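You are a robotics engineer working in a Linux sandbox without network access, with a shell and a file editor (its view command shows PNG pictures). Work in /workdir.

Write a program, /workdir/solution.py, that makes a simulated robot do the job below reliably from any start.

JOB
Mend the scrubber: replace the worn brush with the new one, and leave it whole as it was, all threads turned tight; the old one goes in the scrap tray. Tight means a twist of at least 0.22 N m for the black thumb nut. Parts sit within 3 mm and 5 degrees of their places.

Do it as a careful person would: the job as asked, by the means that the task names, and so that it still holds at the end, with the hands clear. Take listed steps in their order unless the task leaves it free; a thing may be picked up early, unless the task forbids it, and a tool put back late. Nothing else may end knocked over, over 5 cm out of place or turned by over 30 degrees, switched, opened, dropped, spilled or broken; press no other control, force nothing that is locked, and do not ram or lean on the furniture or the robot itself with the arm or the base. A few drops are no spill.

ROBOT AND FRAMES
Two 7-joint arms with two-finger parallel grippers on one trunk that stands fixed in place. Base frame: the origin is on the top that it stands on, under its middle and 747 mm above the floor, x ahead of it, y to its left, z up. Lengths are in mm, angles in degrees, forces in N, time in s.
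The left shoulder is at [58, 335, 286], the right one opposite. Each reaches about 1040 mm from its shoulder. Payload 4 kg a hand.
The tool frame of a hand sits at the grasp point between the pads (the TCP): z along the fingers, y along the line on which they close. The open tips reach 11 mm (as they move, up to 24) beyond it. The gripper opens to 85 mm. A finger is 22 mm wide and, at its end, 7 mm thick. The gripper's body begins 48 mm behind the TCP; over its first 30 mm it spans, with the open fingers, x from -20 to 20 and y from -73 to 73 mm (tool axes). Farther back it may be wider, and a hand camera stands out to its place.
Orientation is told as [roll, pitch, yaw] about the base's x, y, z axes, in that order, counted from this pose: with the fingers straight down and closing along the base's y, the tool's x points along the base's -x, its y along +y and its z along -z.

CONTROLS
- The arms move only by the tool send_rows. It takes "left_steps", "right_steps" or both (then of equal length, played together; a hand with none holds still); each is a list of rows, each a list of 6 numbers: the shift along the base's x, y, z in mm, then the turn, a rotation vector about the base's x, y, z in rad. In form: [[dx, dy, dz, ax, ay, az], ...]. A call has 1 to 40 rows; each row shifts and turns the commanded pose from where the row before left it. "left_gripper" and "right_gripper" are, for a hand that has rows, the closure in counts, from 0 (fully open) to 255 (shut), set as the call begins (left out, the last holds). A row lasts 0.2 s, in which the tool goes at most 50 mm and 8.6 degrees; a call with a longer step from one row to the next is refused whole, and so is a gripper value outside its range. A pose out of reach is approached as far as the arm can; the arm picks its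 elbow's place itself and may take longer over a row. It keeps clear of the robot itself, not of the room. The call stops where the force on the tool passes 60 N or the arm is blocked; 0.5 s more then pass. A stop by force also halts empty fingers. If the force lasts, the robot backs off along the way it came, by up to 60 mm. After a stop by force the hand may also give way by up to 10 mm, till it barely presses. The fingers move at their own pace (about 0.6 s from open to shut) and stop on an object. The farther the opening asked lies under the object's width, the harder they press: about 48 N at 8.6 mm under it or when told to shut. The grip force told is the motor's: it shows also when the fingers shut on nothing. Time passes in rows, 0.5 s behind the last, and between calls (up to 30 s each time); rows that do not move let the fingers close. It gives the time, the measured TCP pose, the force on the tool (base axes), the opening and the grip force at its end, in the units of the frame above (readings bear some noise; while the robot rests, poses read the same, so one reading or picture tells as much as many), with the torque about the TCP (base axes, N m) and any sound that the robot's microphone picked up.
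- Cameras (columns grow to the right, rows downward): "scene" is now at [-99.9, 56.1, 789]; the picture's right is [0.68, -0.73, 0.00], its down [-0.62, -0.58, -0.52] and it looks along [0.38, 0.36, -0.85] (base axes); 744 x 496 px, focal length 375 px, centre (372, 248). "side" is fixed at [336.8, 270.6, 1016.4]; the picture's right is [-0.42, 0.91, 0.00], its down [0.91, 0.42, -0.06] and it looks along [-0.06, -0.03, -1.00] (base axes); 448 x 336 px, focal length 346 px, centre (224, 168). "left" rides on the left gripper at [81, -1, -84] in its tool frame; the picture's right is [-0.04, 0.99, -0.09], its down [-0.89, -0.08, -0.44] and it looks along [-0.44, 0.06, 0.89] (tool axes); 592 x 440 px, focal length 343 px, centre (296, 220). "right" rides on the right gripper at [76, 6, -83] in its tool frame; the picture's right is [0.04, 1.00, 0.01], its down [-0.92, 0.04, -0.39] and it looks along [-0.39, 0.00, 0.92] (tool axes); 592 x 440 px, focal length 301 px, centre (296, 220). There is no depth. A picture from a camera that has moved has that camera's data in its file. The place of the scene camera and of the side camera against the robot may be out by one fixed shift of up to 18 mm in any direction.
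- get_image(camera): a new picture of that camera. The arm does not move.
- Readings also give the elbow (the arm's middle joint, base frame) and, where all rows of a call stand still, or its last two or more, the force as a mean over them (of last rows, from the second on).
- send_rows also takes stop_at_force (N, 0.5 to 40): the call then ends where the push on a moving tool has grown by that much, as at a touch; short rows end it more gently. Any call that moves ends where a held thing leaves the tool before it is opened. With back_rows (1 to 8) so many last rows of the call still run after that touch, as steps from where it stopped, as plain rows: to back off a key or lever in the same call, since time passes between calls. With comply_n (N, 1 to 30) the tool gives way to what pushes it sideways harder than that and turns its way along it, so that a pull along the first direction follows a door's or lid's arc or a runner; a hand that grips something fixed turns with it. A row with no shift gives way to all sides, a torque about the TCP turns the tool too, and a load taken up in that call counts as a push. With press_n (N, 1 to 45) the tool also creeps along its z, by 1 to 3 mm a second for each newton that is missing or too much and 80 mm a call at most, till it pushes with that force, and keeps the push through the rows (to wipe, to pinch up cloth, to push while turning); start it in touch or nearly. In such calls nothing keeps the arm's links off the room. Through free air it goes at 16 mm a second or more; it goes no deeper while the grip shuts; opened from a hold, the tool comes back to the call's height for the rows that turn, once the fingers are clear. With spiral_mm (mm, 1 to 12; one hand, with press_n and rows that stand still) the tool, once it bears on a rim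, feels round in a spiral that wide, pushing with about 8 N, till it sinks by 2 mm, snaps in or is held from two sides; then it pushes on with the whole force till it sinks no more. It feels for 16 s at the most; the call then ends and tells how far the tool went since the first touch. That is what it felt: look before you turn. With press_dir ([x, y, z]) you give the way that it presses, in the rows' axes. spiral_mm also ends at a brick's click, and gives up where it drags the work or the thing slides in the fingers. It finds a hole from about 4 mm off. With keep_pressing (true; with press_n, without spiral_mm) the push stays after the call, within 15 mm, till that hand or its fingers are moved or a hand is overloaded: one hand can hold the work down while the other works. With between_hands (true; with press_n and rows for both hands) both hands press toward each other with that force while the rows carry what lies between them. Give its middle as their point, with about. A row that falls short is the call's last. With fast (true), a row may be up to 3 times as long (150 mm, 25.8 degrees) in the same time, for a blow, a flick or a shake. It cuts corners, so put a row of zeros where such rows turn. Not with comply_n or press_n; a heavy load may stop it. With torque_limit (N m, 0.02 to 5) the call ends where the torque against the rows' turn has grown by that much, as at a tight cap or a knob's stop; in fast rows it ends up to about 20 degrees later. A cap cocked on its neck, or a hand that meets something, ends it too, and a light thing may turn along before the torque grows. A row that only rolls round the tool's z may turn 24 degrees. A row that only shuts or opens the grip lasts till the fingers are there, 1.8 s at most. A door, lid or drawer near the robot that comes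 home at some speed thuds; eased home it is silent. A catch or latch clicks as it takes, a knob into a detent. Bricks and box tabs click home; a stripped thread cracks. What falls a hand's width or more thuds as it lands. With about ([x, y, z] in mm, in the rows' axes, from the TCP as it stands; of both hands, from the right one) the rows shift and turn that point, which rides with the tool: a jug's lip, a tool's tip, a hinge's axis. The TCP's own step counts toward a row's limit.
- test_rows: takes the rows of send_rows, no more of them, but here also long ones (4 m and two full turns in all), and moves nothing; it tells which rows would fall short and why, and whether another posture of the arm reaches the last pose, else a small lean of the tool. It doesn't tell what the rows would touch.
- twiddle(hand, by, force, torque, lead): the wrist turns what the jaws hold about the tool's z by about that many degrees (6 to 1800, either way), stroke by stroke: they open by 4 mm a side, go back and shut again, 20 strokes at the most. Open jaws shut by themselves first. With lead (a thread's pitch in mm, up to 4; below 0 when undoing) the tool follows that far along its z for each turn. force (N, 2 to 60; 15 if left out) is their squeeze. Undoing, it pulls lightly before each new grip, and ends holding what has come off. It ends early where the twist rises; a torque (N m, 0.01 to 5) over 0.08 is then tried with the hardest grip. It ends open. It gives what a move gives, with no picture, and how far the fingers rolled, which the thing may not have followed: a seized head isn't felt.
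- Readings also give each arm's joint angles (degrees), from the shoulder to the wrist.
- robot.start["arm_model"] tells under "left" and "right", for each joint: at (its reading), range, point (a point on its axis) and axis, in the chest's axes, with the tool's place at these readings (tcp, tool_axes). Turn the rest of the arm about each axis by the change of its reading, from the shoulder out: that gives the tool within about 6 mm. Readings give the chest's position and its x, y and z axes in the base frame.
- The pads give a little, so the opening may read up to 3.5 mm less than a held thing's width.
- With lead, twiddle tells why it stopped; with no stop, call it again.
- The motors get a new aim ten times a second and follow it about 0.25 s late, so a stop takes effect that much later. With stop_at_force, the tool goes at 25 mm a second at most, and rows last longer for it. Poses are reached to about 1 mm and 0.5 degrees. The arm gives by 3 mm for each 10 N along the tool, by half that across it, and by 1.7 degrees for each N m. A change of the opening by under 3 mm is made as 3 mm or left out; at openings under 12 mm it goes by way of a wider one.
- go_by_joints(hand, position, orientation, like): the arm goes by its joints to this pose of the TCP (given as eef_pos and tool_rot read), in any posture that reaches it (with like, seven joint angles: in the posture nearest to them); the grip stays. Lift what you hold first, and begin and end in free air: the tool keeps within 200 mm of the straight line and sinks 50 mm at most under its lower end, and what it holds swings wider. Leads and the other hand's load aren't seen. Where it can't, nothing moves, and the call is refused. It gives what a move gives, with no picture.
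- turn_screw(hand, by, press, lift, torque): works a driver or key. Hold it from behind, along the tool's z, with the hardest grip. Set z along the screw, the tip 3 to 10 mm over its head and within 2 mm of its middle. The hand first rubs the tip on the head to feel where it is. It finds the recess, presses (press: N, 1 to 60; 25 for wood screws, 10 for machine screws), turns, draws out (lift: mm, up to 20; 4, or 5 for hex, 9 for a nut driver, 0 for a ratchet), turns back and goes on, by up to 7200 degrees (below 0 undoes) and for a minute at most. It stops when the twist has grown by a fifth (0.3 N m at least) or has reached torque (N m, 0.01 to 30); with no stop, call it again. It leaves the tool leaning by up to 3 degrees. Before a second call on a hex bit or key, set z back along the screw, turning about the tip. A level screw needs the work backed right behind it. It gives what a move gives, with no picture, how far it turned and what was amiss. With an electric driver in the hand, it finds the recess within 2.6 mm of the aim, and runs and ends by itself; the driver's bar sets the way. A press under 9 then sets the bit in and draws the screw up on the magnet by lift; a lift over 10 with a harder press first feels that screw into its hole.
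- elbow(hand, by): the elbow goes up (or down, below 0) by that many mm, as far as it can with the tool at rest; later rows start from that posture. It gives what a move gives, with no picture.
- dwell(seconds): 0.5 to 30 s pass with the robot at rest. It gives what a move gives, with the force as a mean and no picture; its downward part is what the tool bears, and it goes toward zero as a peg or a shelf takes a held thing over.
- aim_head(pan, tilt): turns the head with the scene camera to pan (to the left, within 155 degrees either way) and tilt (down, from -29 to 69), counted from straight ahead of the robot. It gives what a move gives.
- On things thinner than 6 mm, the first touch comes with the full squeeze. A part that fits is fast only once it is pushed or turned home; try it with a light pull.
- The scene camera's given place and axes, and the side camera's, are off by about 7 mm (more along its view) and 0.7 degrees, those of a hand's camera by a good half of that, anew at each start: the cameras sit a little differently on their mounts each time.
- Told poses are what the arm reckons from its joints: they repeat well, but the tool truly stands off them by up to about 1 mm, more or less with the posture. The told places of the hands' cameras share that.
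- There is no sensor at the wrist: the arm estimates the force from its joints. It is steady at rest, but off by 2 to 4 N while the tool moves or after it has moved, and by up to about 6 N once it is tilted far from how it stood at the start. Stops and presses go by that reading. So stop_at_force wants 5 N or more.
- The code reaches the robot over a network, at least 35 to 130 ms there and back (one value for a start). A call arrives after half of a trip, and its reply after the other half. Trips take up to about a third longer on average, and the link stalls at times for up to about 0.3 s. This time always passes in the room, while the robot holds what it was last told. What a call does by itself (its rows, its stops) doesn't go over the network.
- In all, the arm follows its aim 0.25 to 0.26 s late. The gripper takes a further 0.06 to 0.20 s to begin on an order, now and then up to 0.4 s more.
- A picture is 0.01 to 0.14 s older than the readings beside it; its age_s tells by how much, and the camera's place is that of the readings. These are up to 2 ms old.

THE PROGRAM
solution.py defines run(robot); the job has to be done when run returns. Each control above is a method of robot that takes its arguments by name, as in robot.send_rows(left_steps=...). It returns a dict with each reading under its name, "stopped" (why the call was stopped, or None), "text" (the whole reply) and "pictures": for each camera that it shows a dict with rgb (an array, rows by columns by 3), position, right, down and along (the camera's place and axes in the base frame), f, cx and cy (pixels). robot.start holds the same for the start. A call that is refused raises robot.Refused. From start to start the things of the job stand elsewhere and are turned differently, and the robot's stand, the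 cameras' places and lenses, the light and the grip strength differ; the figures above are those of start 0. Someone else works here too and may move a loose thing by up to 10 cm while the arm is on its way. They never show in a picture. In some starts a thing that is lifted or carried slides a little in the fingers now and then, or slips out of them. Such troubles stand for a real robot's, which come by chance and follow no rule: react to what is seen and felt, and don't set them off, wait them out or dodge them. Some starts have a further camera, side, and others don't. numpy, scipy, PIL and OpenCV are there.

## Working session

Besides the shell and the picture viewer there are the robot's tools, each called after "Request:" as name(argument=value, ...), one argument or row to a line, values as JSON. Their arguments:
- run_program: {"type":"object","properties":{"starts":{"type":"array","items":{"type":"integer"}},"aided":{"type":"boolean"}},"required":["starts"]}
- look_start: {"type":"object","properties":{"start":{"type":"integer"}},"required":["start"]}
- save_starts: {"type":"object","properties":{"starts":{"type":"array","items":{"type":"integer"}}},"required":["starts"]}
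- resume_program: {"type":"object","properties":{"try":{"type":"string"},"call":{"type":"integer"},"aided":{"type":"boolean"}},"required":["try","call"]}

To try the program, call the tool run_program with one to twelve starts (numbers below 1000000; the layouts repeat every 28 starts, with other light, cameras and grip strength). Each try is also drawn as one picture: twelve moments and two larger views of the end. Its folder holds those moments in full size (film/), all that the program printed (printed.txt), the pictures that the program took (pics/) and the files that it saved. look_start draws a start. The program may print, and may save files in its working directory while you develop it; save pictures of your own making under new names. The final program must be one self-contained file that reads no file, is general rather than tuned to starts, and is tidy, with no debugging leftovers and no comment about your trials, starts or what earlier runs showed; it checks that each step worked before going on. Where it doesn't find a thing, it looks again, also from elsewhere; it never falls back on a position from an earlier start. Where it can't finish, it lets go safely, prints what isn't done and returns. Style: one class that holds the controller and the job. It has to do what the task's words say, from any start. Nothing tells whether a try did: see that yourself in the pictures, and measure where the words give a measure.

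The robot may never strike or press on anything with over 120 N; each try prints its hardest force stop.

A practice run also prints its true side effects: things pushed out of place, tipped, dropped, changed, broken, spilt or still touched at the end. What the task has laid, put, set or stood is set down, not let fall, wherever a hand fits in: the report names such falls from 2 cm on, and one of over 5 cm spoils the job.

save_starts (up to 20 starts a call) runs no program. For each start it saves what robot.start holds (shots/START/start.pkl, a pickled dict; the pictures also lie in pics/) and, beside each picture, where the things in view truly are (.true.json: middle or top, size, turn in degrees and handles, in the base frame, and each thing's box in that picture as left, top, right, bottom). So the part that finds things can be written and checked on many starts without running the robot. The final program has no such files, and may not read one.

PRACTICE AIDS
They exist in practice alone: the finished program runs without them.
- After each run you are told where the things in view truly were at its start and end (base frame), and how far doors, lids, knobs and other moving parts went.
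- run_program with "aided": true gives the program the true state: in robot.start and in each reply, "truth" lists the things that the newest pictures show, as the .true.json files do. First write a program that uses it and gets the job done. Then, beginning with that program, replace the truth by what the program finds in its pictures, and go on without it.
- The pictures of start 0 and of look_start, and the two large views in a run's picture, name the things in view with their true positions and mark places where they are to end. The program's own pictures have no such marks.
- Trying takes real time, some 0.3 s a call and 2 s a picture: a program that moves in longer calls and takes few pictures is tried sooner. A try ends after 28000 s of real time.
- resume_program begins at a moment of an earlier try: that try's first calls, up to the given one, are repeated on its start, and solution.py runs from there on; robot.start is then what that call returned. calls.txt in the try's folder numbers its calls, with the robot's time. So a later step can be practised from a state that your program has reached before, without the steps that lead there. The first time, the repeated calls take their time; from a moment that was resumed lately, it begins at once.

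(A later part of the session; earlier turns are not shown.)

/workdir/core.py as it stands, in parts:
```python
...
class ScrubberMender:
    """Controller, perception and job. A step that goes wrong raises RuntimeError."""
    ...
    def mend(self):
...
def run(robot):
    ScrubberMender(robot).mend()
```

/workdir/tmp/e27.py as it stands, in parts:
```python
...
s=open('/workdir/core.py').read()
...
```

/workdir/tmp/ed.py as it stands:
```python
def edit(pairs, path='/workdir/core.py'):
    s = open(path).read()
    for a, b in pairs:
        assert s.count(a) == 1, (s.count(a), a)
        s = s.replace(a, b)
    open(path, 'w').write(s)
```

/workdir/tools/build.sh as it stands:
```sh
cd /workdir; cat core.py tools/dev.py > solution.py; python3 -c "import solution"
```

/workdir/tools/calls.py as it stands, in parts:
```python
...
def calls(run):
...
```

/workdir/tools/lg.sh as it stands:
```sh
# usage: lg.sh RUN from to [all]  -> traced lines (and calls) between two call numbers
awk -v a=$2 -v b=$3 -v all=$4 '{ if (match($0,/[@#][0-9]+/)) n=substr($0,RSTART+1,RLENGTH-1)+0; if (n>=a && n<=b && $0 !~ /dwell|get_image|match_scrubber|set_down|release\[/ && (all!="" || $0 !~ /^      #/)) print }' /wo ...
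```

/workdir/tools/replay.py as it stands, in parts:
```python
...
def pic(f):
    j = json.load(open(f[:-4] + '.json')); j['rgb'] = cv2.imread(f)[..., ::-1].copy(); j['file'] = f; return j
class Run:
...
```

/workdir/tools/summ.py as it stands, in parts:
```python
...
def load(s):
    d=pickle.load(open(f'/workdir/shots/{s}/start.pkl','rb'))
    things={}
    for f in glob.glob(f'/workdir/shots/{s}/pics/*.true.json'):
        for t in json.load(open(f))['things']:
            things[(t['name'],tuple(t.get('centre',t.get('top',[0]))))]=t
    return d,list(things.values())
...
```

```bash
cd /workdir/tmp && cat > e1.py <<'E'
from ed import edit
edit([("""        guesses = [*points[peaks][np.argsort(-score[peaks])[:30]]] + [np.zeros(3)] * (reach < 16)
""","""        guesses = list(points[peaks][np.argsort(-score[peaks])[:30]]) + ([np.zeros(3)] if reach < 16 else [])
""")])
E
python3 e1.py; cd ..
diff tmp/core_v3.py core.py; W=150 sh tools/lg.sh 019_start49 0 2000 | head -120
```

```text
58a59,63
> def apart(pose, other, tolerance=3.0):
>     """Whether two poses put some point within 100 mm of them this far apart."""
>     return abs(apply(pose, 100 * np.eye(3)) - apply(other, 100 * np.eye(3))).max() > tolerance
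> 
> 
88c93
<         self.nuts, self.parts = [], []
---
>         self.nuts, self.parts, self.mishap_spots = [], [], []
264,266d268
<         def apart(a, b):
<             return abs(apply(a, 100 * np.eye(3)) - apply(b, 100 * np.eye(3))).max() > 3
< 
397c399,400
<         holes = [self.fit_rim(shot, plane, point) for point in points[peaks][np.argsort(-score[peaks])[:30]]]
---
>         guesses = list(points[peaks][np.argsort(-score[peaks])[:30]]) + ([np.zeros(3)] if reach < 16 else [])
>         holes = [self.fit_rim(shot, plane, point) for point in guesses]
572c575
<                       pose=pose, mounted=pose is not None, grasp=None)
---
>                       pose=pose, mounted=pose is not None, grasp=None, seen_held=False)
855a859
>                 cost += sum(not apart(part.pose @ grasp, spot, 60) for spot in self.mishap_spots) / 2
883c887
<         self.held, part.grasp = part, shifted(grasp.level, slide * [1, 0, 1])
---
>         self.hold(part, shifted(grasp.level, slide * [1, 0, 1]))
888c892
<                 self.see_held(3)
---
>                 self.see_held()
890a895,897
>     def hold(self, part, grasp):
>         self.held, part.grasp, part.seen_held = part, grasp, False
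> 
902,908c909,913
<         part, pose = self.lost, self.lost.pose
<         fell_on_studs = self.over_studs(part, pose) and not part.is_nut
<         guess = np.append(pose[:2, 3], self.seat(part.top)[2, 3] if fell_on_studs else self.bench + part.height)
<         if not fell_on_studs:
<             self.find_part(part, guess)
<         elif not self.spot_part(part, guess):
<             part.pose, part.mounted = frame(guess, bearing(pose[:3, 0])), True
---
>         part, seat = self.lost, self.seat(self.lost.top)
>         if part.is_nut or not (part.mounted or self.over_studs(part, part.pose)):
>             self.find_part(part, np.append(part.pose[:2, 3], self.bench + part.height))
>         elif not self.spot_part(part, seat[:3, 3]):
>             part.pose, part.mounted = seat, True
911,912c916,917
<     def see_held(self, tolerance):
<         """Correct the grasp by where the held part's holes show."""
---
>     def see_held(self):
>         """Correct the grasp by where the held part's holes show; once seen, they must stay. Tells whether any showed."""
917,924c922,930
<         if len(found):
<             nearest = norm(apply(pose, found) - shot.eye[:3, 3], axis=1).argmin()
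<             misses = norm(found - model, axis=1)
<             if misses[nearest] < tolerance and misses.max() < tolerance + 2:
<                 turn = bearing(found[-1] - found[0])
<                 part.grasp = inv(frame(found[nearest], turn) @ frame(-model[nearest])) @ part.grasp
<                 return
<         raise RuntimeError(f"the {part.name} does not sit in the fingers as it should")
---
>         if not len(found):
>             return False
>         nearest = norm(apply(pose, found) - shot.eye[:3, 3], axis=1).argmin()
>         misses, tolerance = norm(found - model, axis=1), 1.2 if part.seen_held else 3.0
>         if misses[nearest] > tolerance or misses.max() > tolerance + 2:
>             raise RuntimeError(f"the {part.name} does not sit in the fingers as it should")
>         part.grasp = inv(frame(found[nearest], bearing(found[-1] - found[0])) @ frame(-model[nearest])) @ part.grasp
>         part.seen_held = True
>         return True
960c966,969
<         self.see_held(1.2)
---
>         if not self.see_held():
>             self.move(self.within_reach(shifted(self.aim, 60 * UP)))
>             if not self.see_held():
>                 raise RuntimeError(f"the {part.name} does not show between the fingers")
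1079c1088
<                 self.held, nut.grasp = nut, strokes.grasp
---
>                 self.hold(nut, strokes.grasp)
1238c1247
<                 self.held, nut.grasp = nut, strokes.grasp
---
>                 self.hold(nut, strokes.grasp)
1277a1287
>                 self.mishap_spots.append(self.tool)
@9 find_scrubber[] -> .. 
@44 calibrate[..] ->  mount<0.1 -0.7 5.9 y-0.2 t0.6>
@44 goldness[[shot,shot,shot,shot],<548.7 -627.6 66.0 y42.2>] -> 1.0918913 
@44 goldness[[shot,shot,shot,shot],<421.8 -487.8 66.0 y-137.8>] -> 0.15286541 
@48 measure_scrubber[] ->  base<485.3 -557.7 -1.9 y-137.8> s0.9834
@48 Done: find and measure the scrubber.
@66 see_tray[shot] -> True <253.9 -363.9 30.1 y42.2>[230. 138.   0.]
@66 Done: find the tray and room on the bench.
@81 find_part[new brush,[ 672.94 -755.49   63.18]] ->  new brush<672.3 -755.3 63.7 y99.6>
@81 Done: find the new brush.
@81 plan_strokes[0] -> {cost=4.84 grasp=<0.0 0.0 12.6 y0.0> pitch=0 ends=[-147.18,32.82]} 
@86 see_part[nut<459.7 -453.4 93.7 y0.0>,8] -> True nut<459.4 -453.5 93.7 y0.0>
@126 comes_off[nut<459.2 -453.8 98.7 y0.0>] -> False 
@133 comes_off[nut<459.2 -453.7 99.4 y0.0>] -> False 
@140 comes_off[nut<459.3 -453.8 100.0 y0.0>] -> False 
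@147 comes_off[nut<459.2 -453.8 100.6 y0.0>] -> False 
@154 comes_off[nut<459.3 -453.8 101.2 y0.0>] -> False 
@161 comes_off[nut<459.4 -453.7 101.4 y0.0>] -> False 
@168 comes_off[nut<459.4 -453.8 101.4 y0.0>] -> True 
@169 unscrew[0] ->  nut<459.4 -453.8 101.4 y0.0> seat<459.7 -453.4 -1.9 y-137.8>
@169 best_place[nut<459.4 -453.8 101.4 y0.0>,.,<0.0 0.0 12.6 y0.0>] -> <385.1 -432.5 15.8 y120.0> 
@179 see_part[nut<384.8 -432.7 15.8 y120.1>,15] -> True nut<384.7 -431.8 15.8 y120.1>
@184 track_scrubber[] ->  base<485.6 -557.4 -1.9 y-137.8> s0.9834
@184 Done: take off the first nut.
@184 plan_strokes[1] -> {cost=3.77 grasp=<0.0 0.0 12.6 y0.0> pitch=0 ends=[-130.63,69.37]} 
@189 see_part[nut<384.2 -521.8 95.2 y-0.0>,8] -> True nut<383.4 -522.4 95.2 y-0.0>
@217 comes_off[nut<383.4 -522.4 98.7 y-0.0>] -> False 
@224 comes_off[nut<383.5 -522.5 99.4 y-0.0>] -> False 
@231 comes_off[nut<383.5 -522.5 100.1 y-0.0>] -> False 
@238 comes_off[nut<383.5 -522.3 100.8 y-0.0>] -> False 
@245 comes_off[nut<383.5 -522.2 101.4 y-0.0>] -> False 
@252 comes_off[nut<383.7 -522.5 101.4 y-0.0>] -> True 
@253 unscrew[1] ->  nut<383.7 -522.5 101.4 y-0.0> seat<384.2 -521.8 -1.9 y-137.8>
@253 best_place[nut<383.7 -522.5 101.4 y-0.0>,.,<0.0 0.0 12.6 y0.0>] -> <342.6 -653.4 15.8 y-140.0> 
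@264 see_part[nut<342.6 -653.8 15.8 y-140.2>,15] -> True nut<343.1 -653.1 15.8 y-140.2>
@269 track_scrubber[] ->  base<485.2 -557.3 -1.9 y-137.8> s0.9834
@269 Done: take off the second nut.
@271 track_scrubber[] ->  base<485.2 -557.3 -1.9 y-137.8> s0.9834
@271 best_place[clamp bar<421.8 -487.4 75.8 y-137.8>,.,<0.0 0.0 17.0 y180.0>] -> <293.2 -576.7 8.0 y80.0> 
@278 pick[clamp bar<421.8 -487.4 75.8 y-137.8>,.] ->  clamp bar<421.8 -487.4 75.8 y-137.8> grasp<-0.3 0.0 17.2 y180.0>
@278 best_place[clamp bar<421.8 -487.4 75.8 y-137.8>,.,<-0.3 0.0 17.2 y180.0>] -> <293.2 -576.7 8.0 y80.0> 
@288 see_part[clamp bar<293.6 -577.4 8.0 y80.0>,15] -> True clamp bar<293.8 -576.2 8.1 y80.2>
@288 Done: take off the clamp bar.
@293 track_scrubber[] ->  base<485.2 -557.4 -1.9 y-137.8> s0.9834
@293 best_place[worn brush<421.7 -487.5 66.0 y-137.8>,.,<0.0 6.9 -0.4 y180.0>] ->  
@293 best_place[worn brush<421.7 -487.5 66.0 y-137.8>,.,<0.0 6.9 -0.4 y0.0>] ->  
@293 best_place[worn brush<421.7 -487.5 66.0 y-137.8>,.,<3.1 6.9 -0.6 y180.0 t8.0>] -> <278.7 -391.2 59.2 y42.2> 
@299 pick[worn brush<421.7 -487.5 66.0 y-137.8>,.] ->  worn brush<421.7 -487.5 66.0 y-137.8> grasp<2.9 6.9 -0.7 y180.0 t8.0>
@305 see_tray[shot] -> True <253.3 -361.4 30.1 y-137.8>[232. 138.   0.]
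@305 best_place[worn brush<421.7 -487.5 66.0 y-137.8>,.,<2.9 6.9 -0.7 y180.0 t8.0>] -> <289.2 -378.6 59.2 y42.2> 
@316 see_part[worn brush<289.4 -378.5 59.2 y42.3>,15] -> True worn brush<290.1 -377.9 59.3 y42.2>
@321 see_tray[shot] -> True <251.0 -364.8 30.1 y-137.8>[232. 140.   0.]
@321 Done: put the worn brush in the tray.
@326 track_scrubber[] ->  base<485.3 -557.4 -1.9 y-137.8> s0.9834
@330 see_part[new brush<672.3 -755.3 63.7 y99.6>,8] -> True new brush<672.4 -755.4 63.8 y99.6>
@337 see_held[3] ->  moved<-0.1 -0.2 0.0 y-0.1>
@338 pick[new brush<672.3 -755.3 63.7 y99.6>,.] ->  new brush<672.4 -755.4 63.8 y99.6> grasp<3.2 12.9 -2.6 y-179.9 t8.0>
@346 see_held[1.20] ->  moved<-0.3 0.5 -0.0 y-0.0>
@351 offer[<421.4 -488.2 66.0 y-137.6>] -> 0.16 
@351 slip_on[<421.4 -488.2 66.0 y-137.6>] ->  
@353 Done: fit the new brush.
@359 track_scrubber[] ->  base<485.3 -557.4 -1.9 y-137.8> s0.9834
@364 see_part[clamp bar<293.8 -576.2 8.1 y80.2>,8] -> True clamp bar<293.5 -576.2 8.4 y80.2>
@370 see_held[3] ->  moved<-0.5 -0.2 0.0 y-0.2>
@371 pick[clamp bar<293.8 -576.2 8.1 y80.2>,.] ->  clamp bar<293.5 -576.2 8.4 y80.2> grasp<0.2 0.2 16.8 y-179.8>
@376 see_held[1.20] ->  moved<-0.2 0.3 0.0 y0.1>
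@378 offer[<421.4 -488.3 75.8 y-137.6>] -> 0.16 
@378 slip_on[<421.4 -488.3 75.8 y-137.6>] ->  
@380 Done: fit the clamp bar.
@386 track_scrubber[] ->  base<485.2 -557.5 -1.9 y-137.8> s0.9834
@386 plan_strokes[0] -> {cost=4.84 grasp=<0.0 0.0 12.6 y0.0> pitch=0 ends=[-147.27,32.73]} 
@391 see_part[nut<384.7 -431.8 15.8 y120.1>,8] -> True nut<385.0 -432.0 15.8 y120.1>
@396 Mishap: the nut does not sit in the fingers as it should.
@396 best_place[nut<385.0 -432.0 15.8 y120.1>,.,<-0.3 0.0 12.5 y0.0>] -> <385.1 -432.5 15.8 y120.0> 
@406 see_part[nut<385.6 -432.8 15.8 y120.0>,15] -> True nut<386.1 -432.8 15.8 y120.0>
@406 let_go[] ->  
@411 track_scrubber[] ->  base<485.1 -557.4 -1.9 y-137.8> s0.9834
@411 plan_strokes[0] -> {cost=4.84 grasp=<0.0 0.0 12.6 y0.0> pitch=0 ends=[-147.26,32.74]} 
@416 see_part[nut<386.1 -432.8 15.8 y120.0>,8] -> True nut<386.0 -433.0 15.8 y120.0>
@421 Mishap: the nut does not sit in the fingers as it should.
@421 best_place[nut<386.0 -433.0 15.8 y120.0>,.,<-0.3 0.0 12.8 y0.0>] -> <385.1 -432.5 15.8 y120.0> 
@431 see_part[nut<385.3 -432.7 15.8 y120.1>,15] -> True nut<385.6 -432.4 15.8 y120.1>
@431 let_go[] ->  
@436 track_scrubber[] ->  base<485.5 -557.3 -1.9 y-137.8> s0.9834
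@436 plan_strokes[0] -> {cost=4.84 grasp=<0.0 0.0 12.6 y0.0> pitch=0 ends=[-147.23,32.77]} 
@441 see_part[nut<385.6 -432.4 15.8 y120.1>,8] -> True nut<385.5 -432.6 15.8 y120.1>
@447 Mishap: the nut does not sit in the fingers as it should.
@447 best_place[nut<385.5 -432.6 15.8 y120.1>,.,<-0.4 0.0 13.1 y0.0>] -> <385.1 -432.5 15.8 y120.0> 
@457 see_part[nut<385.4 -432.9 15.8 y120.1>,15] -> True nut<386.0 -433.0 15.8 y120.1>
@457 let_go[] ->  
@462 track_scrubber[] ->  base<485.3 -557.3 -1.9 y-137.8> s0.9834
@462 plan_strokes[0] -> {cost=4.84 grasp=<0.0 0.0 12.6 y0.0> pitch=0 ends=[-147.24,32.76]} 
@467 see_part[nut<386.0 -433.0 15.8 y120.1>,8] -> True nut<386.0 -432.8 15.8 y120.1>
@472 Mishap: the nut does not sit in the fingers as it should.
@472 best_place[nut<386.0 -432.8 15.8 y120.1>,.,<-0.3 0.0 12.8 y0.0>] -> <385.1 -432.5 15.8 y120.0> 
@482 see_part[nut<385.3 -433.2 15.8 y120.3>,15] -> True nut<385.8 -433.3 15.8 y120.3>
@482 let_go[] ->  
@487 track_scrubber[] ->  base<485.4 -557.5 -1.9 y-137.8> s0.9834
@487 plan_strokes[0] -> {cost=4.84 grasp=<0.0 0.0 12.6 y0.0> pitch=0 ends=[-147.25,32.75]} 
@492 see_part[nut<385.8 -433.3 15.8 y120.3>,8] -> True nut<385.8 -433.0 15.8 y120.3>
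@497 Mishap: the nut does not sit in the fingers as it should.
@497 best_place[nut<385.8 -433.0 15.8 y120.3>,.,<-0.1 0.0 12.9 y0.0>] -> <385.1 -432.5 15.8 y120.0> 
@507 see_part[nut<385.9 -432.3 15.8 y119.9>,15] -> True nut<386.0 -432.2 15.8 y119.9>
@507 let_go[] ->  
@507 Not done: fit and tighten the first nut; fit and tighten the second nut; check that the third nut is tight; check that the fourth nut is tight.
```

```bash
cd /workdir && cat > tools/offline.py <<'E'
"""usage: offline.py RUN -> runs core.py against the recorded replies of a run, as far as the calls agree"""
import sys, pickle, glob, json, cv2, numpy as np, time
sys.path.insert(0, '/workdir')
import core
d = sorted(glob.glob('/workdir/runs/%s' % sys.argv[1]) or glob.glob('/workdir/runs/%s*' % sys.argv[1]))[0]
R = []
with open(d + '/replies.pkl', 'rb') as f:
    try:
        while True: R.append(pickle.load(f))
    except EOFError: pass
files = sorted([f for f in glob.glob(d + '/pics/*.png') if not f.split('/')[-1].startswith('000')], key=lambda f: int(f.split('/')[-1].split('_')[0]))
class Diverged(Exception): pass
class Robot:
    class Refused(Exception): pass
    def __init__(s):
        s.start = R[0][2]; s.i = 0; s.k = 0; s.diff = 0
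        for c, p in s.start['pictures'].items(): p['rgb'] = cv2.imread(d + '/pics/000_%s.png' % c)[..., ::-1].copy()
    def __getattr__(s, name):
        def call(**kw):
            s.i += 1
            if s.i >= len(R): raise Diverged('end of record')
            n, k, r = R[s.i]
            if n != name or set(k) != set(kw): raise Diverged('%d: %s %s vs %s %s' % (s.i, n, list(k), name, list(kw)))
            for key in k:
                if key.endswith('steps'):
                    e = abs(np.sum(k[key], 0) - np.sum(kw[key], 0)).max()
                    if e > 1.0: print('  call', s.i, 'differs by', round(e, 1))
            if isinstance(r, str): raise s.Refused(r)
            if name == 'get_image':
                r['pictures'][kw['camera']]['rgb'] = cv2.imread(files[s.k])[..., ::-1].copy(); s.k += 1
            return r
        return call
t = time.time()
try: core.run(Robot())
except Diverged as e: print('DIVERGED', e)
print('%.0f s' % (time.time() - t))
E
nproc; for r in 019_start49 019_start45 019_start53 019_start62; do (python3 tools/offline.py $r > tmp/off_$r.txt 2>&1 &) ; done; sleep 75; tail -n 20 tmp/off_*
```

```text
2
==> tmp/off_019_start45.txt <==
Traceback (most recent call last):
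  File "/workdir/tools/offline.py", line 7, in <module>
    with open(d + '/replies.pkl', 'rb') as f:
         ~~~~^^^^^^^^^^^^^^^^^^^^^^^^^^
FileNotFoundError: [Errno 2] No such file or directory: '/workdir/runs/019_start45/replies.pkl'

==> tmp/off_019_start49.txt <==
Traceback (most recent call last):
  File "/workdir/tools/offline.py", line 7, in <module>
    with open(d + '/replies.pkl', 'rb') as f:
         ~~~~^^^^^^^^^^^^^^^^^^^^^^^^^^
FileNotFoundError: [Errno 2] No such file or directory: '/workdir/runs/019_start49/replies.pkl'

==> tmp/off_019_start53.txt <==
Traceback (most recent call last):
  File "/workdir/tools/offline.py", line 7, in <module>
    with open(d + '/replies.pkl', 'rb') as f:
         ~~~~^^^^^^^^^^^^^^^^^^^^^^^^^^
FileNotFoundError: [Errno 2] No such file or directory: '/workdir/runs/019_start53/replies.pkl'

==> tmp/off_019_start62.txt <==
Traceback (most recent call last):
  File "/workdir/tools/offline.py", line 7, in <module>
    with open(d + '/replies.pkl', 'rb') as f:
         ~~~~^^^^^^^^^^^^^^^^^^^^^^^^^^
FileNotFoundError: [Errno 2] No such file or directory: '/workdir/runs/019_start62/replies.pkl'
```

```bash
cd /workdir && ls -la runs/019_start49 runs/020_start58 | head -50; head -12 runs/019_start49/calls.txt | cut -c1-250; head -12 runs/019_start49/log.txt | cut -c1-250; ls runs/019_start49/pics | head -8; cat tools/calls.py
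```

```text
runs/019_start49:
total 4324
drwxr-xr-x  4 agent agent    4096 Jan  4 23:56 .
drwxr-xr-x 69 agent agent    4096 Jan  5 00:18 ..
-rw-r--r--  1 agent agent   11042 Jan  1  1970 calls.txt
drwxr-xr-x  2 agent agent    4096 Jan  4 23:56 film
-rw-r--r--  1 agent agent 1546816 Jan  1  1970 film.png
-rw-r--r--  1 agent agent   67051 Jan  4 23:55 log.txt
drwxr-xr-x  2 agent agent    4096 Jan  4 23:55 pics
-rw-r--r--  1 agent agent     464 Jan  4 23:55 printed.txt
-rw-r--r--  1 agent agent   74246 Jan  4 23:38 solution.py
-rw-r--r--  1 agent agent     556 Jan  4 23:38 state000.pkl
-rw-r--r--  1 agent agent    1669 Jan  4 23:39 state048.pkl
-rw-r--r--  1 agent agent  333180 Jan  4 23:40 state066.pkl
-rw-r--r--  1 agent agent  333194 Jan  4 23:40 state081.pkl
-rw-r--r--  1 agent agent  333288 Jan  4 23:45 state184.pkl
-rw-r--r--  1 agent agent  333326 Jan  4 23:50 state269.pkl
-rw-r--r--  1 agent agent  333422 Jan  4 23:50 state288.pkl
-rw-r--r--  1 agent agent  333525 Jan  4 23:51 state321.pkl
-rw-r--r--  1 agent agent  333629 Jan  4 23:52 state353.pkl
-rw-r--r--  1 agent agent  333656 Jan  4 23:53 state380.pkl

runs/020_start58:
total 2084
drwxr-xr-x  4 agent agent    4096 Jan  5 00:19 .
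drwxr-xr-x 69 agent agent    4096 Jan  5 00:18 ..
-rw-r--r--  1 agent agent    1496 Jan  1  1970 calls.txt
drwxr-xr-x  2 agent agent    4096 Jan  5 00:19 film
-rw-r--r--  1 agent agent 1667939 Jan  1  1970 film.png
-rw-r--r--  1 agent agent    8552 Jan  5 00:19 log.txt
drwxr-xr-x  2 agent agent    4096 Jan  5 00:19 pics
-rw-r--r--  1 agent agent     600 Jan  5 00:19 printed.txt
-rw-r--r--  1 agent agent   74862 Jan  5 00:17 solution.py
-rw-r--r--  1 agent agent     540 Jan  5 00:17 state000.pkl
-rw-r--r--  1 agent agent    1680 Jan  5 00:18 state048.pkl
-rw-r--r--  1 agent agent  336471 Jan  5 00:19 state068.pkl
1 12.7 s send_rows
2 14.6 s go_by_joints
3 16.6 s go_by_joints
4 17.9 s go_by_joints
5 19.1 s send_rows
6 21.7 s go_by_joints
7 23.0 s go_by_joints
8 24.1 s dwell
9 24.1 s get_image
10 28.0 s go_by_joints
11 29.3 s dwell
12 29.4 s get_image
  @0 match_scrubber[shot,[400,0,79.00],900] -> [0.98,<459.9 -552.0 79.0 y42.0 t0.0>,0.95] 
  @0 match_scrubber[shot,[400,0,79.00],900] -> [1.03,<489.3 -565.5 79.0 y42.0 t0.0>,1.00] 
  @0 match_scrubber[shot,[400,0,79.00],900] -> [0.49,<756.4 -501.6 79.0 y90.0 t0.0>,1.10] 
  @0 match_scrubber[shot,[400,0,79.00],900] -> [0.94,<474.6 -562.6 79.0 y42.0 t0.0>,1.00] 
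      #1 t13 [5] [529.3, -13.9, 400.2] [0.0, 0.0, 0.0] F[-0.1, -2.0, 1.3] T0.14 w85.3 ff0 q[33, 45, -16, 23, 12, 113, 140] 
      #2 t15 go_by_joints [475.0, 46.9, 419.8] [-0.1, 0.0, 14.0] F[0.0, -0.9, 1.6] T0.02 w85.3 ff0 q[28, 28, -13, 49, 6, 103, 128] 
      #3 t17 go_by_joints [357.4, 176.3, 459.5] [0.0, 0.0, 43.5] F[0.3, -1.1, 1.5] T0.12 w85.3 ff0 q[22, 4, -5, 75, 0, 102, 109] 
      #4 t18 go_by_joints [294.9, 245.6, 481.0] [-0.2, 0.0, 59.2] F[0.2, -1.6, 0.9] T0.04 w85.3 ff0 q[18, -7, -2, 81, 0, 106, 102] 
      #5 t19 [3] [366.0, -509.1, 380.5] [0.0, 0.0, 0.0] F[0.6, -0.7, 0.4] T-0.1 w85.3 ff0 q[0, 5, 34, 88, -3, 87, -146] 
      #6 t22 go_by_joints [461.2, -557.8, 339.9] [-2.8, 10.7, 44.8] F[-0.6, -1.0, 0.0] T0.02 w85.3 ff0 q[-15, 21, 12, 75, 7, 85, -110] 
      #7 t23 go_by_joints [495.7, -576.9, 324.6] [0.1, 15.0, 61.1] F[-0.7, -0.8, 0.8] T0.08 w85.3 ff0 q[-21, 28, -1, 69, 15, 86, -100] 
      #8 dwell [495.4, -576.6, 324.8] [0.0, 14.9, 61.0]
000_left.json
000_left.png
000_right.json
000_right.png
000_scene.json
000_scene.png
000_side.json
000_side.png
import re,glob
def calls(run):
    out={}; tr=[]
    for l in open(glob.glob('/workdir/runs/%s/log.txt'%run)[0]):
        m=re.match(r'\s+#(\d+) t(\d+) (.*?) (\[[-\d., ]+\]) (\[[-\d., ]+\]) F(\[.*?\]) T([-\d.]+) w([\d.]+) ff(-?\d+) q(\[.*?\])(.*)',l)
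        if m: out[int(m[1])]=dict(t=int(m[2]),a=m[3],p=eval(m[4]),r=eval(m[5]),F=eval(m[6]),T=float(m[7]),w=float(m[8]),ff=int(m[9]),q=eval(m[10]),x=m[11].strip())
        m=re.match(r'\s*@(\d+) (.*)',l)
        if m: tr.append((int(m[1]),m[2]))
    return out,tr
```

Request:
save_starts(
  starts=[49,45,53],
)

```text
shots/49: start.pkl, pics/000_scene.true.json, pics/000_right.true.json, pics/000_left.true.json, pics/000_side.true.json
shots/45: start.pkl, pics/000_scene.true.json, pics/000_right.true.json, pics/000_left.true.json, pics/000_side.true.json
shots/53: start.pkl, pics/000_scene.true.json, pics/000_right.true.json, pics/000_left.true.json, pics/000_side.true.json
```

```bash
cd /workdir && cat > tools/offline.py <<'E'
"""usage: offline.py RUN -> runs core.py against the logged replies of a run, as far as the calls agree"""
import sys, pickle, glob, json, cv2, numpy as np, time, re
sys.path.insert(0, '/workdir'); sys.path.insert(0, '/workdir/tools')
import core
from calls import calls
from replay import Run, pic
run = Run(sys.argv[1]); d = run.d; C, _ = calls(d.split('/')[-1])
names = {int(l.split()[0]): l.split()[3] for l in open(d + '/calls.txt')}
class Diverged(Exception): pass
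class Robot:
    class Refused(Exception): pass
    def __init__(s):
        s.start = pickle.load(open('/workdir/shots/%s/start.pkl' % d.split('start')[-1], 'rb')); s.i = 0; s.r = dict(s.start)
    def __getattr__(s, name):
        def call(**kw):
            s.i += 1
            if names.get(s.i) != name: raise Diverged('%d: %s vs %s %s' % (s.i, names.get(s.i), name, list(kw)))
            if name == 'get_image': return {'pictures': {kw['camera']: pic(run.P[s.i][0])}}
            h = m.hand; s.r = r = dict(s.r, stopped=None, text='')
            if name == 'dwell':
                x = run.P[s.i + 1][1]; r.update({h + '_eef_pos': x['pos'], h + '_tool_rot': x['rot']}); return r
            c = C[s.i]
            r.update({h + '_eef_pos': c['p'], h + '_tool_rot': c['r'], h + '_contact_force': c['F'], h + '_ft_torque': [0, 0, c['T']], h + '_gripper_width': c['w'], h + '_finger_force': c['ff'], h + '_joint angles': c['q'], 'text': c['x'], 'stopped': c['x'] if 'stopped' in c['x'] else None})
            return r
        return call
t = time.time(); m = core.ScrubberMender(Robot())
try: m.mend()
except Diverged as e: print('DIVERGED', e)
print('%.0f s' % (time.time() - t))
E
ls shots | tr '\n' ' '
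```

```text
0 1 10 11 12 13 14 15 16 17 18 19 2 20 21 22 23 24 25 26 27 3 4 45 49 5 53 6 7 8 9 
```

```bash
cd /workdir && export OMP_NUM_THREADS=1; for r in 019_start49 019_start45 019_start53; do python3 tools/offline.py $r > tmp/off_$r.txt 2>&1 & done; wait; rm tmp/off_019_start62.txt; tail -n 20 tmp/off_*
```

```text
==> tmp/off_019_start45.txt <==
Done: find and measure the scrubber.
Done: find the tray and room on the bench.
Done: find the new brush.
Done: take off the first nut.
Done: take off the second nut.
Done: take off the clamp bar.
Done: put the worn brush in the tray.
Done: fit the new brush.
Done: fit the clamp bar.
Done: fit and tighten the first nut.
DIVERGED 591: dwell vs send_rows ['right_gripper', 'right_steps']
25 s

==> tmp/off_019_start49.txt <==
Done: find and measure the scrubber.
Done: find the tray and room on the bench.
Done: find the new brush.
Done: take off the first nut.
Done: take off the second nut.
Done: take off the clamp bar.
Done: put the worn brush in the tray.
Done: fit the new brush.
Done: fit the clamp bar.
Mishap: the arm did not get there (out of reach).
Mishap: the arm did not get there (out of reach).
Mishap: the arm did not get there (out of reach).
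Mishap: the arm did not get there (out of reach).
Mishap: the arm did not get there (out of reach).
Not done: fit and tighten the first nut; fit and tighten the second nut; check that the third nut is tight; check that the fourth nut is tight.
24 s

==> tmp/off_019_start53.txt <==
Done: find and measure the scrubber.
Done: find the tray and room on the bench.
Done: find the new brush.
Done: take off the first nut.
Done: take off the second nut.
Done: take off the clamp bar.
Mishap: the worn brush slipped out of the fingers.
Mishap: the arm did not get there (out of reach).
DIVERGED 293: dwell vs send_rows ['right_gripper', 'right_steps']
19 s
```

```bash
cd /workdir && W=190 sh tools/lg.sh 019_start45 578 600 1; grep -n "#59[0-3]" runs/019_start45/log.txt | cut -c1-120
```

```text
#578 t994 [4] [415.0,-465.6,110.9] [0.1,0.1,164.4] F[-0.4,0.9,0.9] T-0.03 w30.0 ff48 q[-17,26,5,116,-3,39,9] 
#579 t995 [120,1] [414.6,-465.4,111.7] [0.1,0.1,164.1] F[1.0,0.5,1.2] T-0.11 w44.9 ff0 q[-17,25,5,116,-3,39,8] 
@579 pull_tight[nut<415.0 -465.6 99.0 y79.1>,{cost=3.77 grasp=<-0.5 -0.0 12.3 y0.0> pitch=0 ends=[-120.88,79.12]}] -> True 
#580 t996 [3] [413.7,-465.6,146.6] [0.1,0.2,164.1] F[-0.9,1.1,0.3] T0.04 w44.9 ff0 q[-17,22,5,113,-3,45,8] 
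@580 tighten[1,{cost=3.77 grasp=<-0.5 -0.0 12.3 y0.0> pitch=0 ends=[-120.88,79.12]}] ->  
#581 t1000 go_by_joints [502.4,-561.3,157.2] [-4.7,6.9,-151.2] F[1.1,-0.2,0.5] T-0.03 w44.9 ff0 q[-32,34,1,88,-10,59,68] 
#582 t1002 go_by_joints [569.6,-634.3,166.3] [-0.5,15.2,-116.7] F[-0.8,0.5,1.7] T-0.06 w44.9 ff0 q[-39,48,-1,62,-14,75,106] 
#583 t1003 [0,2] [569.7,-635.2,166.1] [-0.2,14.8,-116.2] F[-0.7,0.0,0.9] T-0.16 w84.7 ff0 q[-39,48,-1,62,-14,74,106] 
@585 track_scrubber[] ->  base<518.7 -510.3 -1.4 y-142.1> s1.0316
#586 t1006 go_by_joints [465.0,-545.1,244.6] [0.0,14.8,-112.7] F[0.0,1.6,1.7] T0.05 w84.7 ff0 q[-39,26,-1,87,-14,72,110] 
#587 t1008 go_by_joints [420.4,-507.2,277.2] [0.2,14.8,-111.0] F[0.5,1.8,1.0] T-0.23 w84.7 ff0 q[-39,17,-2,94,-14,73,110] 
#590 t1011 go_by_joints [554.5,-506.6,277.4] [-0.2,15.0,-105.6] F[0.5,-0.2,1.9] T-0.12 w84.7 ff0 q[-29,33,-2,68,-14,82,104] 
#593 t1014 go_by_joints [464.2,-519.7,202.6] [0.2,15.2,-109.8] F[-0.9,0.6,1.8] T-0.06 w84.7 ff0 q[-37,27,-2,94,-15,64,112] 
#594 t1015 go_by_joints [451.2,-521.5,190.3] [0.1,15.2,-110.6] F[0.5,-0.2,1.4] T0.06 w84.7 ff0 q[-38,27,-2,97,-16,62,114] 
#597 t1018 go_by_joints [368.3,-489.4,196.4] [0.1,15.3,-125.7] F[0.4,0.9,1.1] T-0.08 w84.7 ff0 q[-40,14,1,116,-19,54,107] 
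@599 find_part[nut<415.1 -465.6 99.0 y79.1>,[ 415.06 -465.57   98.98]] ->  nut<415.4 -465.3 99.3 y0.0>
@599 Done: fit and tighten the second nut.
@599 plan_strokes[2] -> {cost=3.77 grasp=<0.0 0.0 12.5 y0.0> pitch=0 ends=[-121.89,78.11]} 
#600 t1023 go_by_joints [511.8,-526.9,176.4] [-4.5,4.9,-169.0] F[-1.2,0.8,2.5] T-0.1 w84.7 ff0 q[-28,31,0,90,-8,58,43] 
699:      #590 t1011 go_by_joints [554.5, -506.6, 277.4] [-0.2, 15.0, -105.6] F[0.5, -0.2, 1.9] T-0.12 w84.7 ff0 q[-29, 
700:      #591 dwell [554.3, -506.7, 277.6] [-0.2, 15.0, -105.7]
701:      #592 get_image
702:      #593 t1014 go_by_joints [464.2, -519.7, 202.6] [0.2, 15.2, -109.8] F[-0.9, 0.6, 1.8] T-0.06 w84.7 ff0 q[-37, 2
```

```bash
cd /workdir && sh tools/build.sh && cp core.py tmp/core_v4.py
```

```text
(no output)
```

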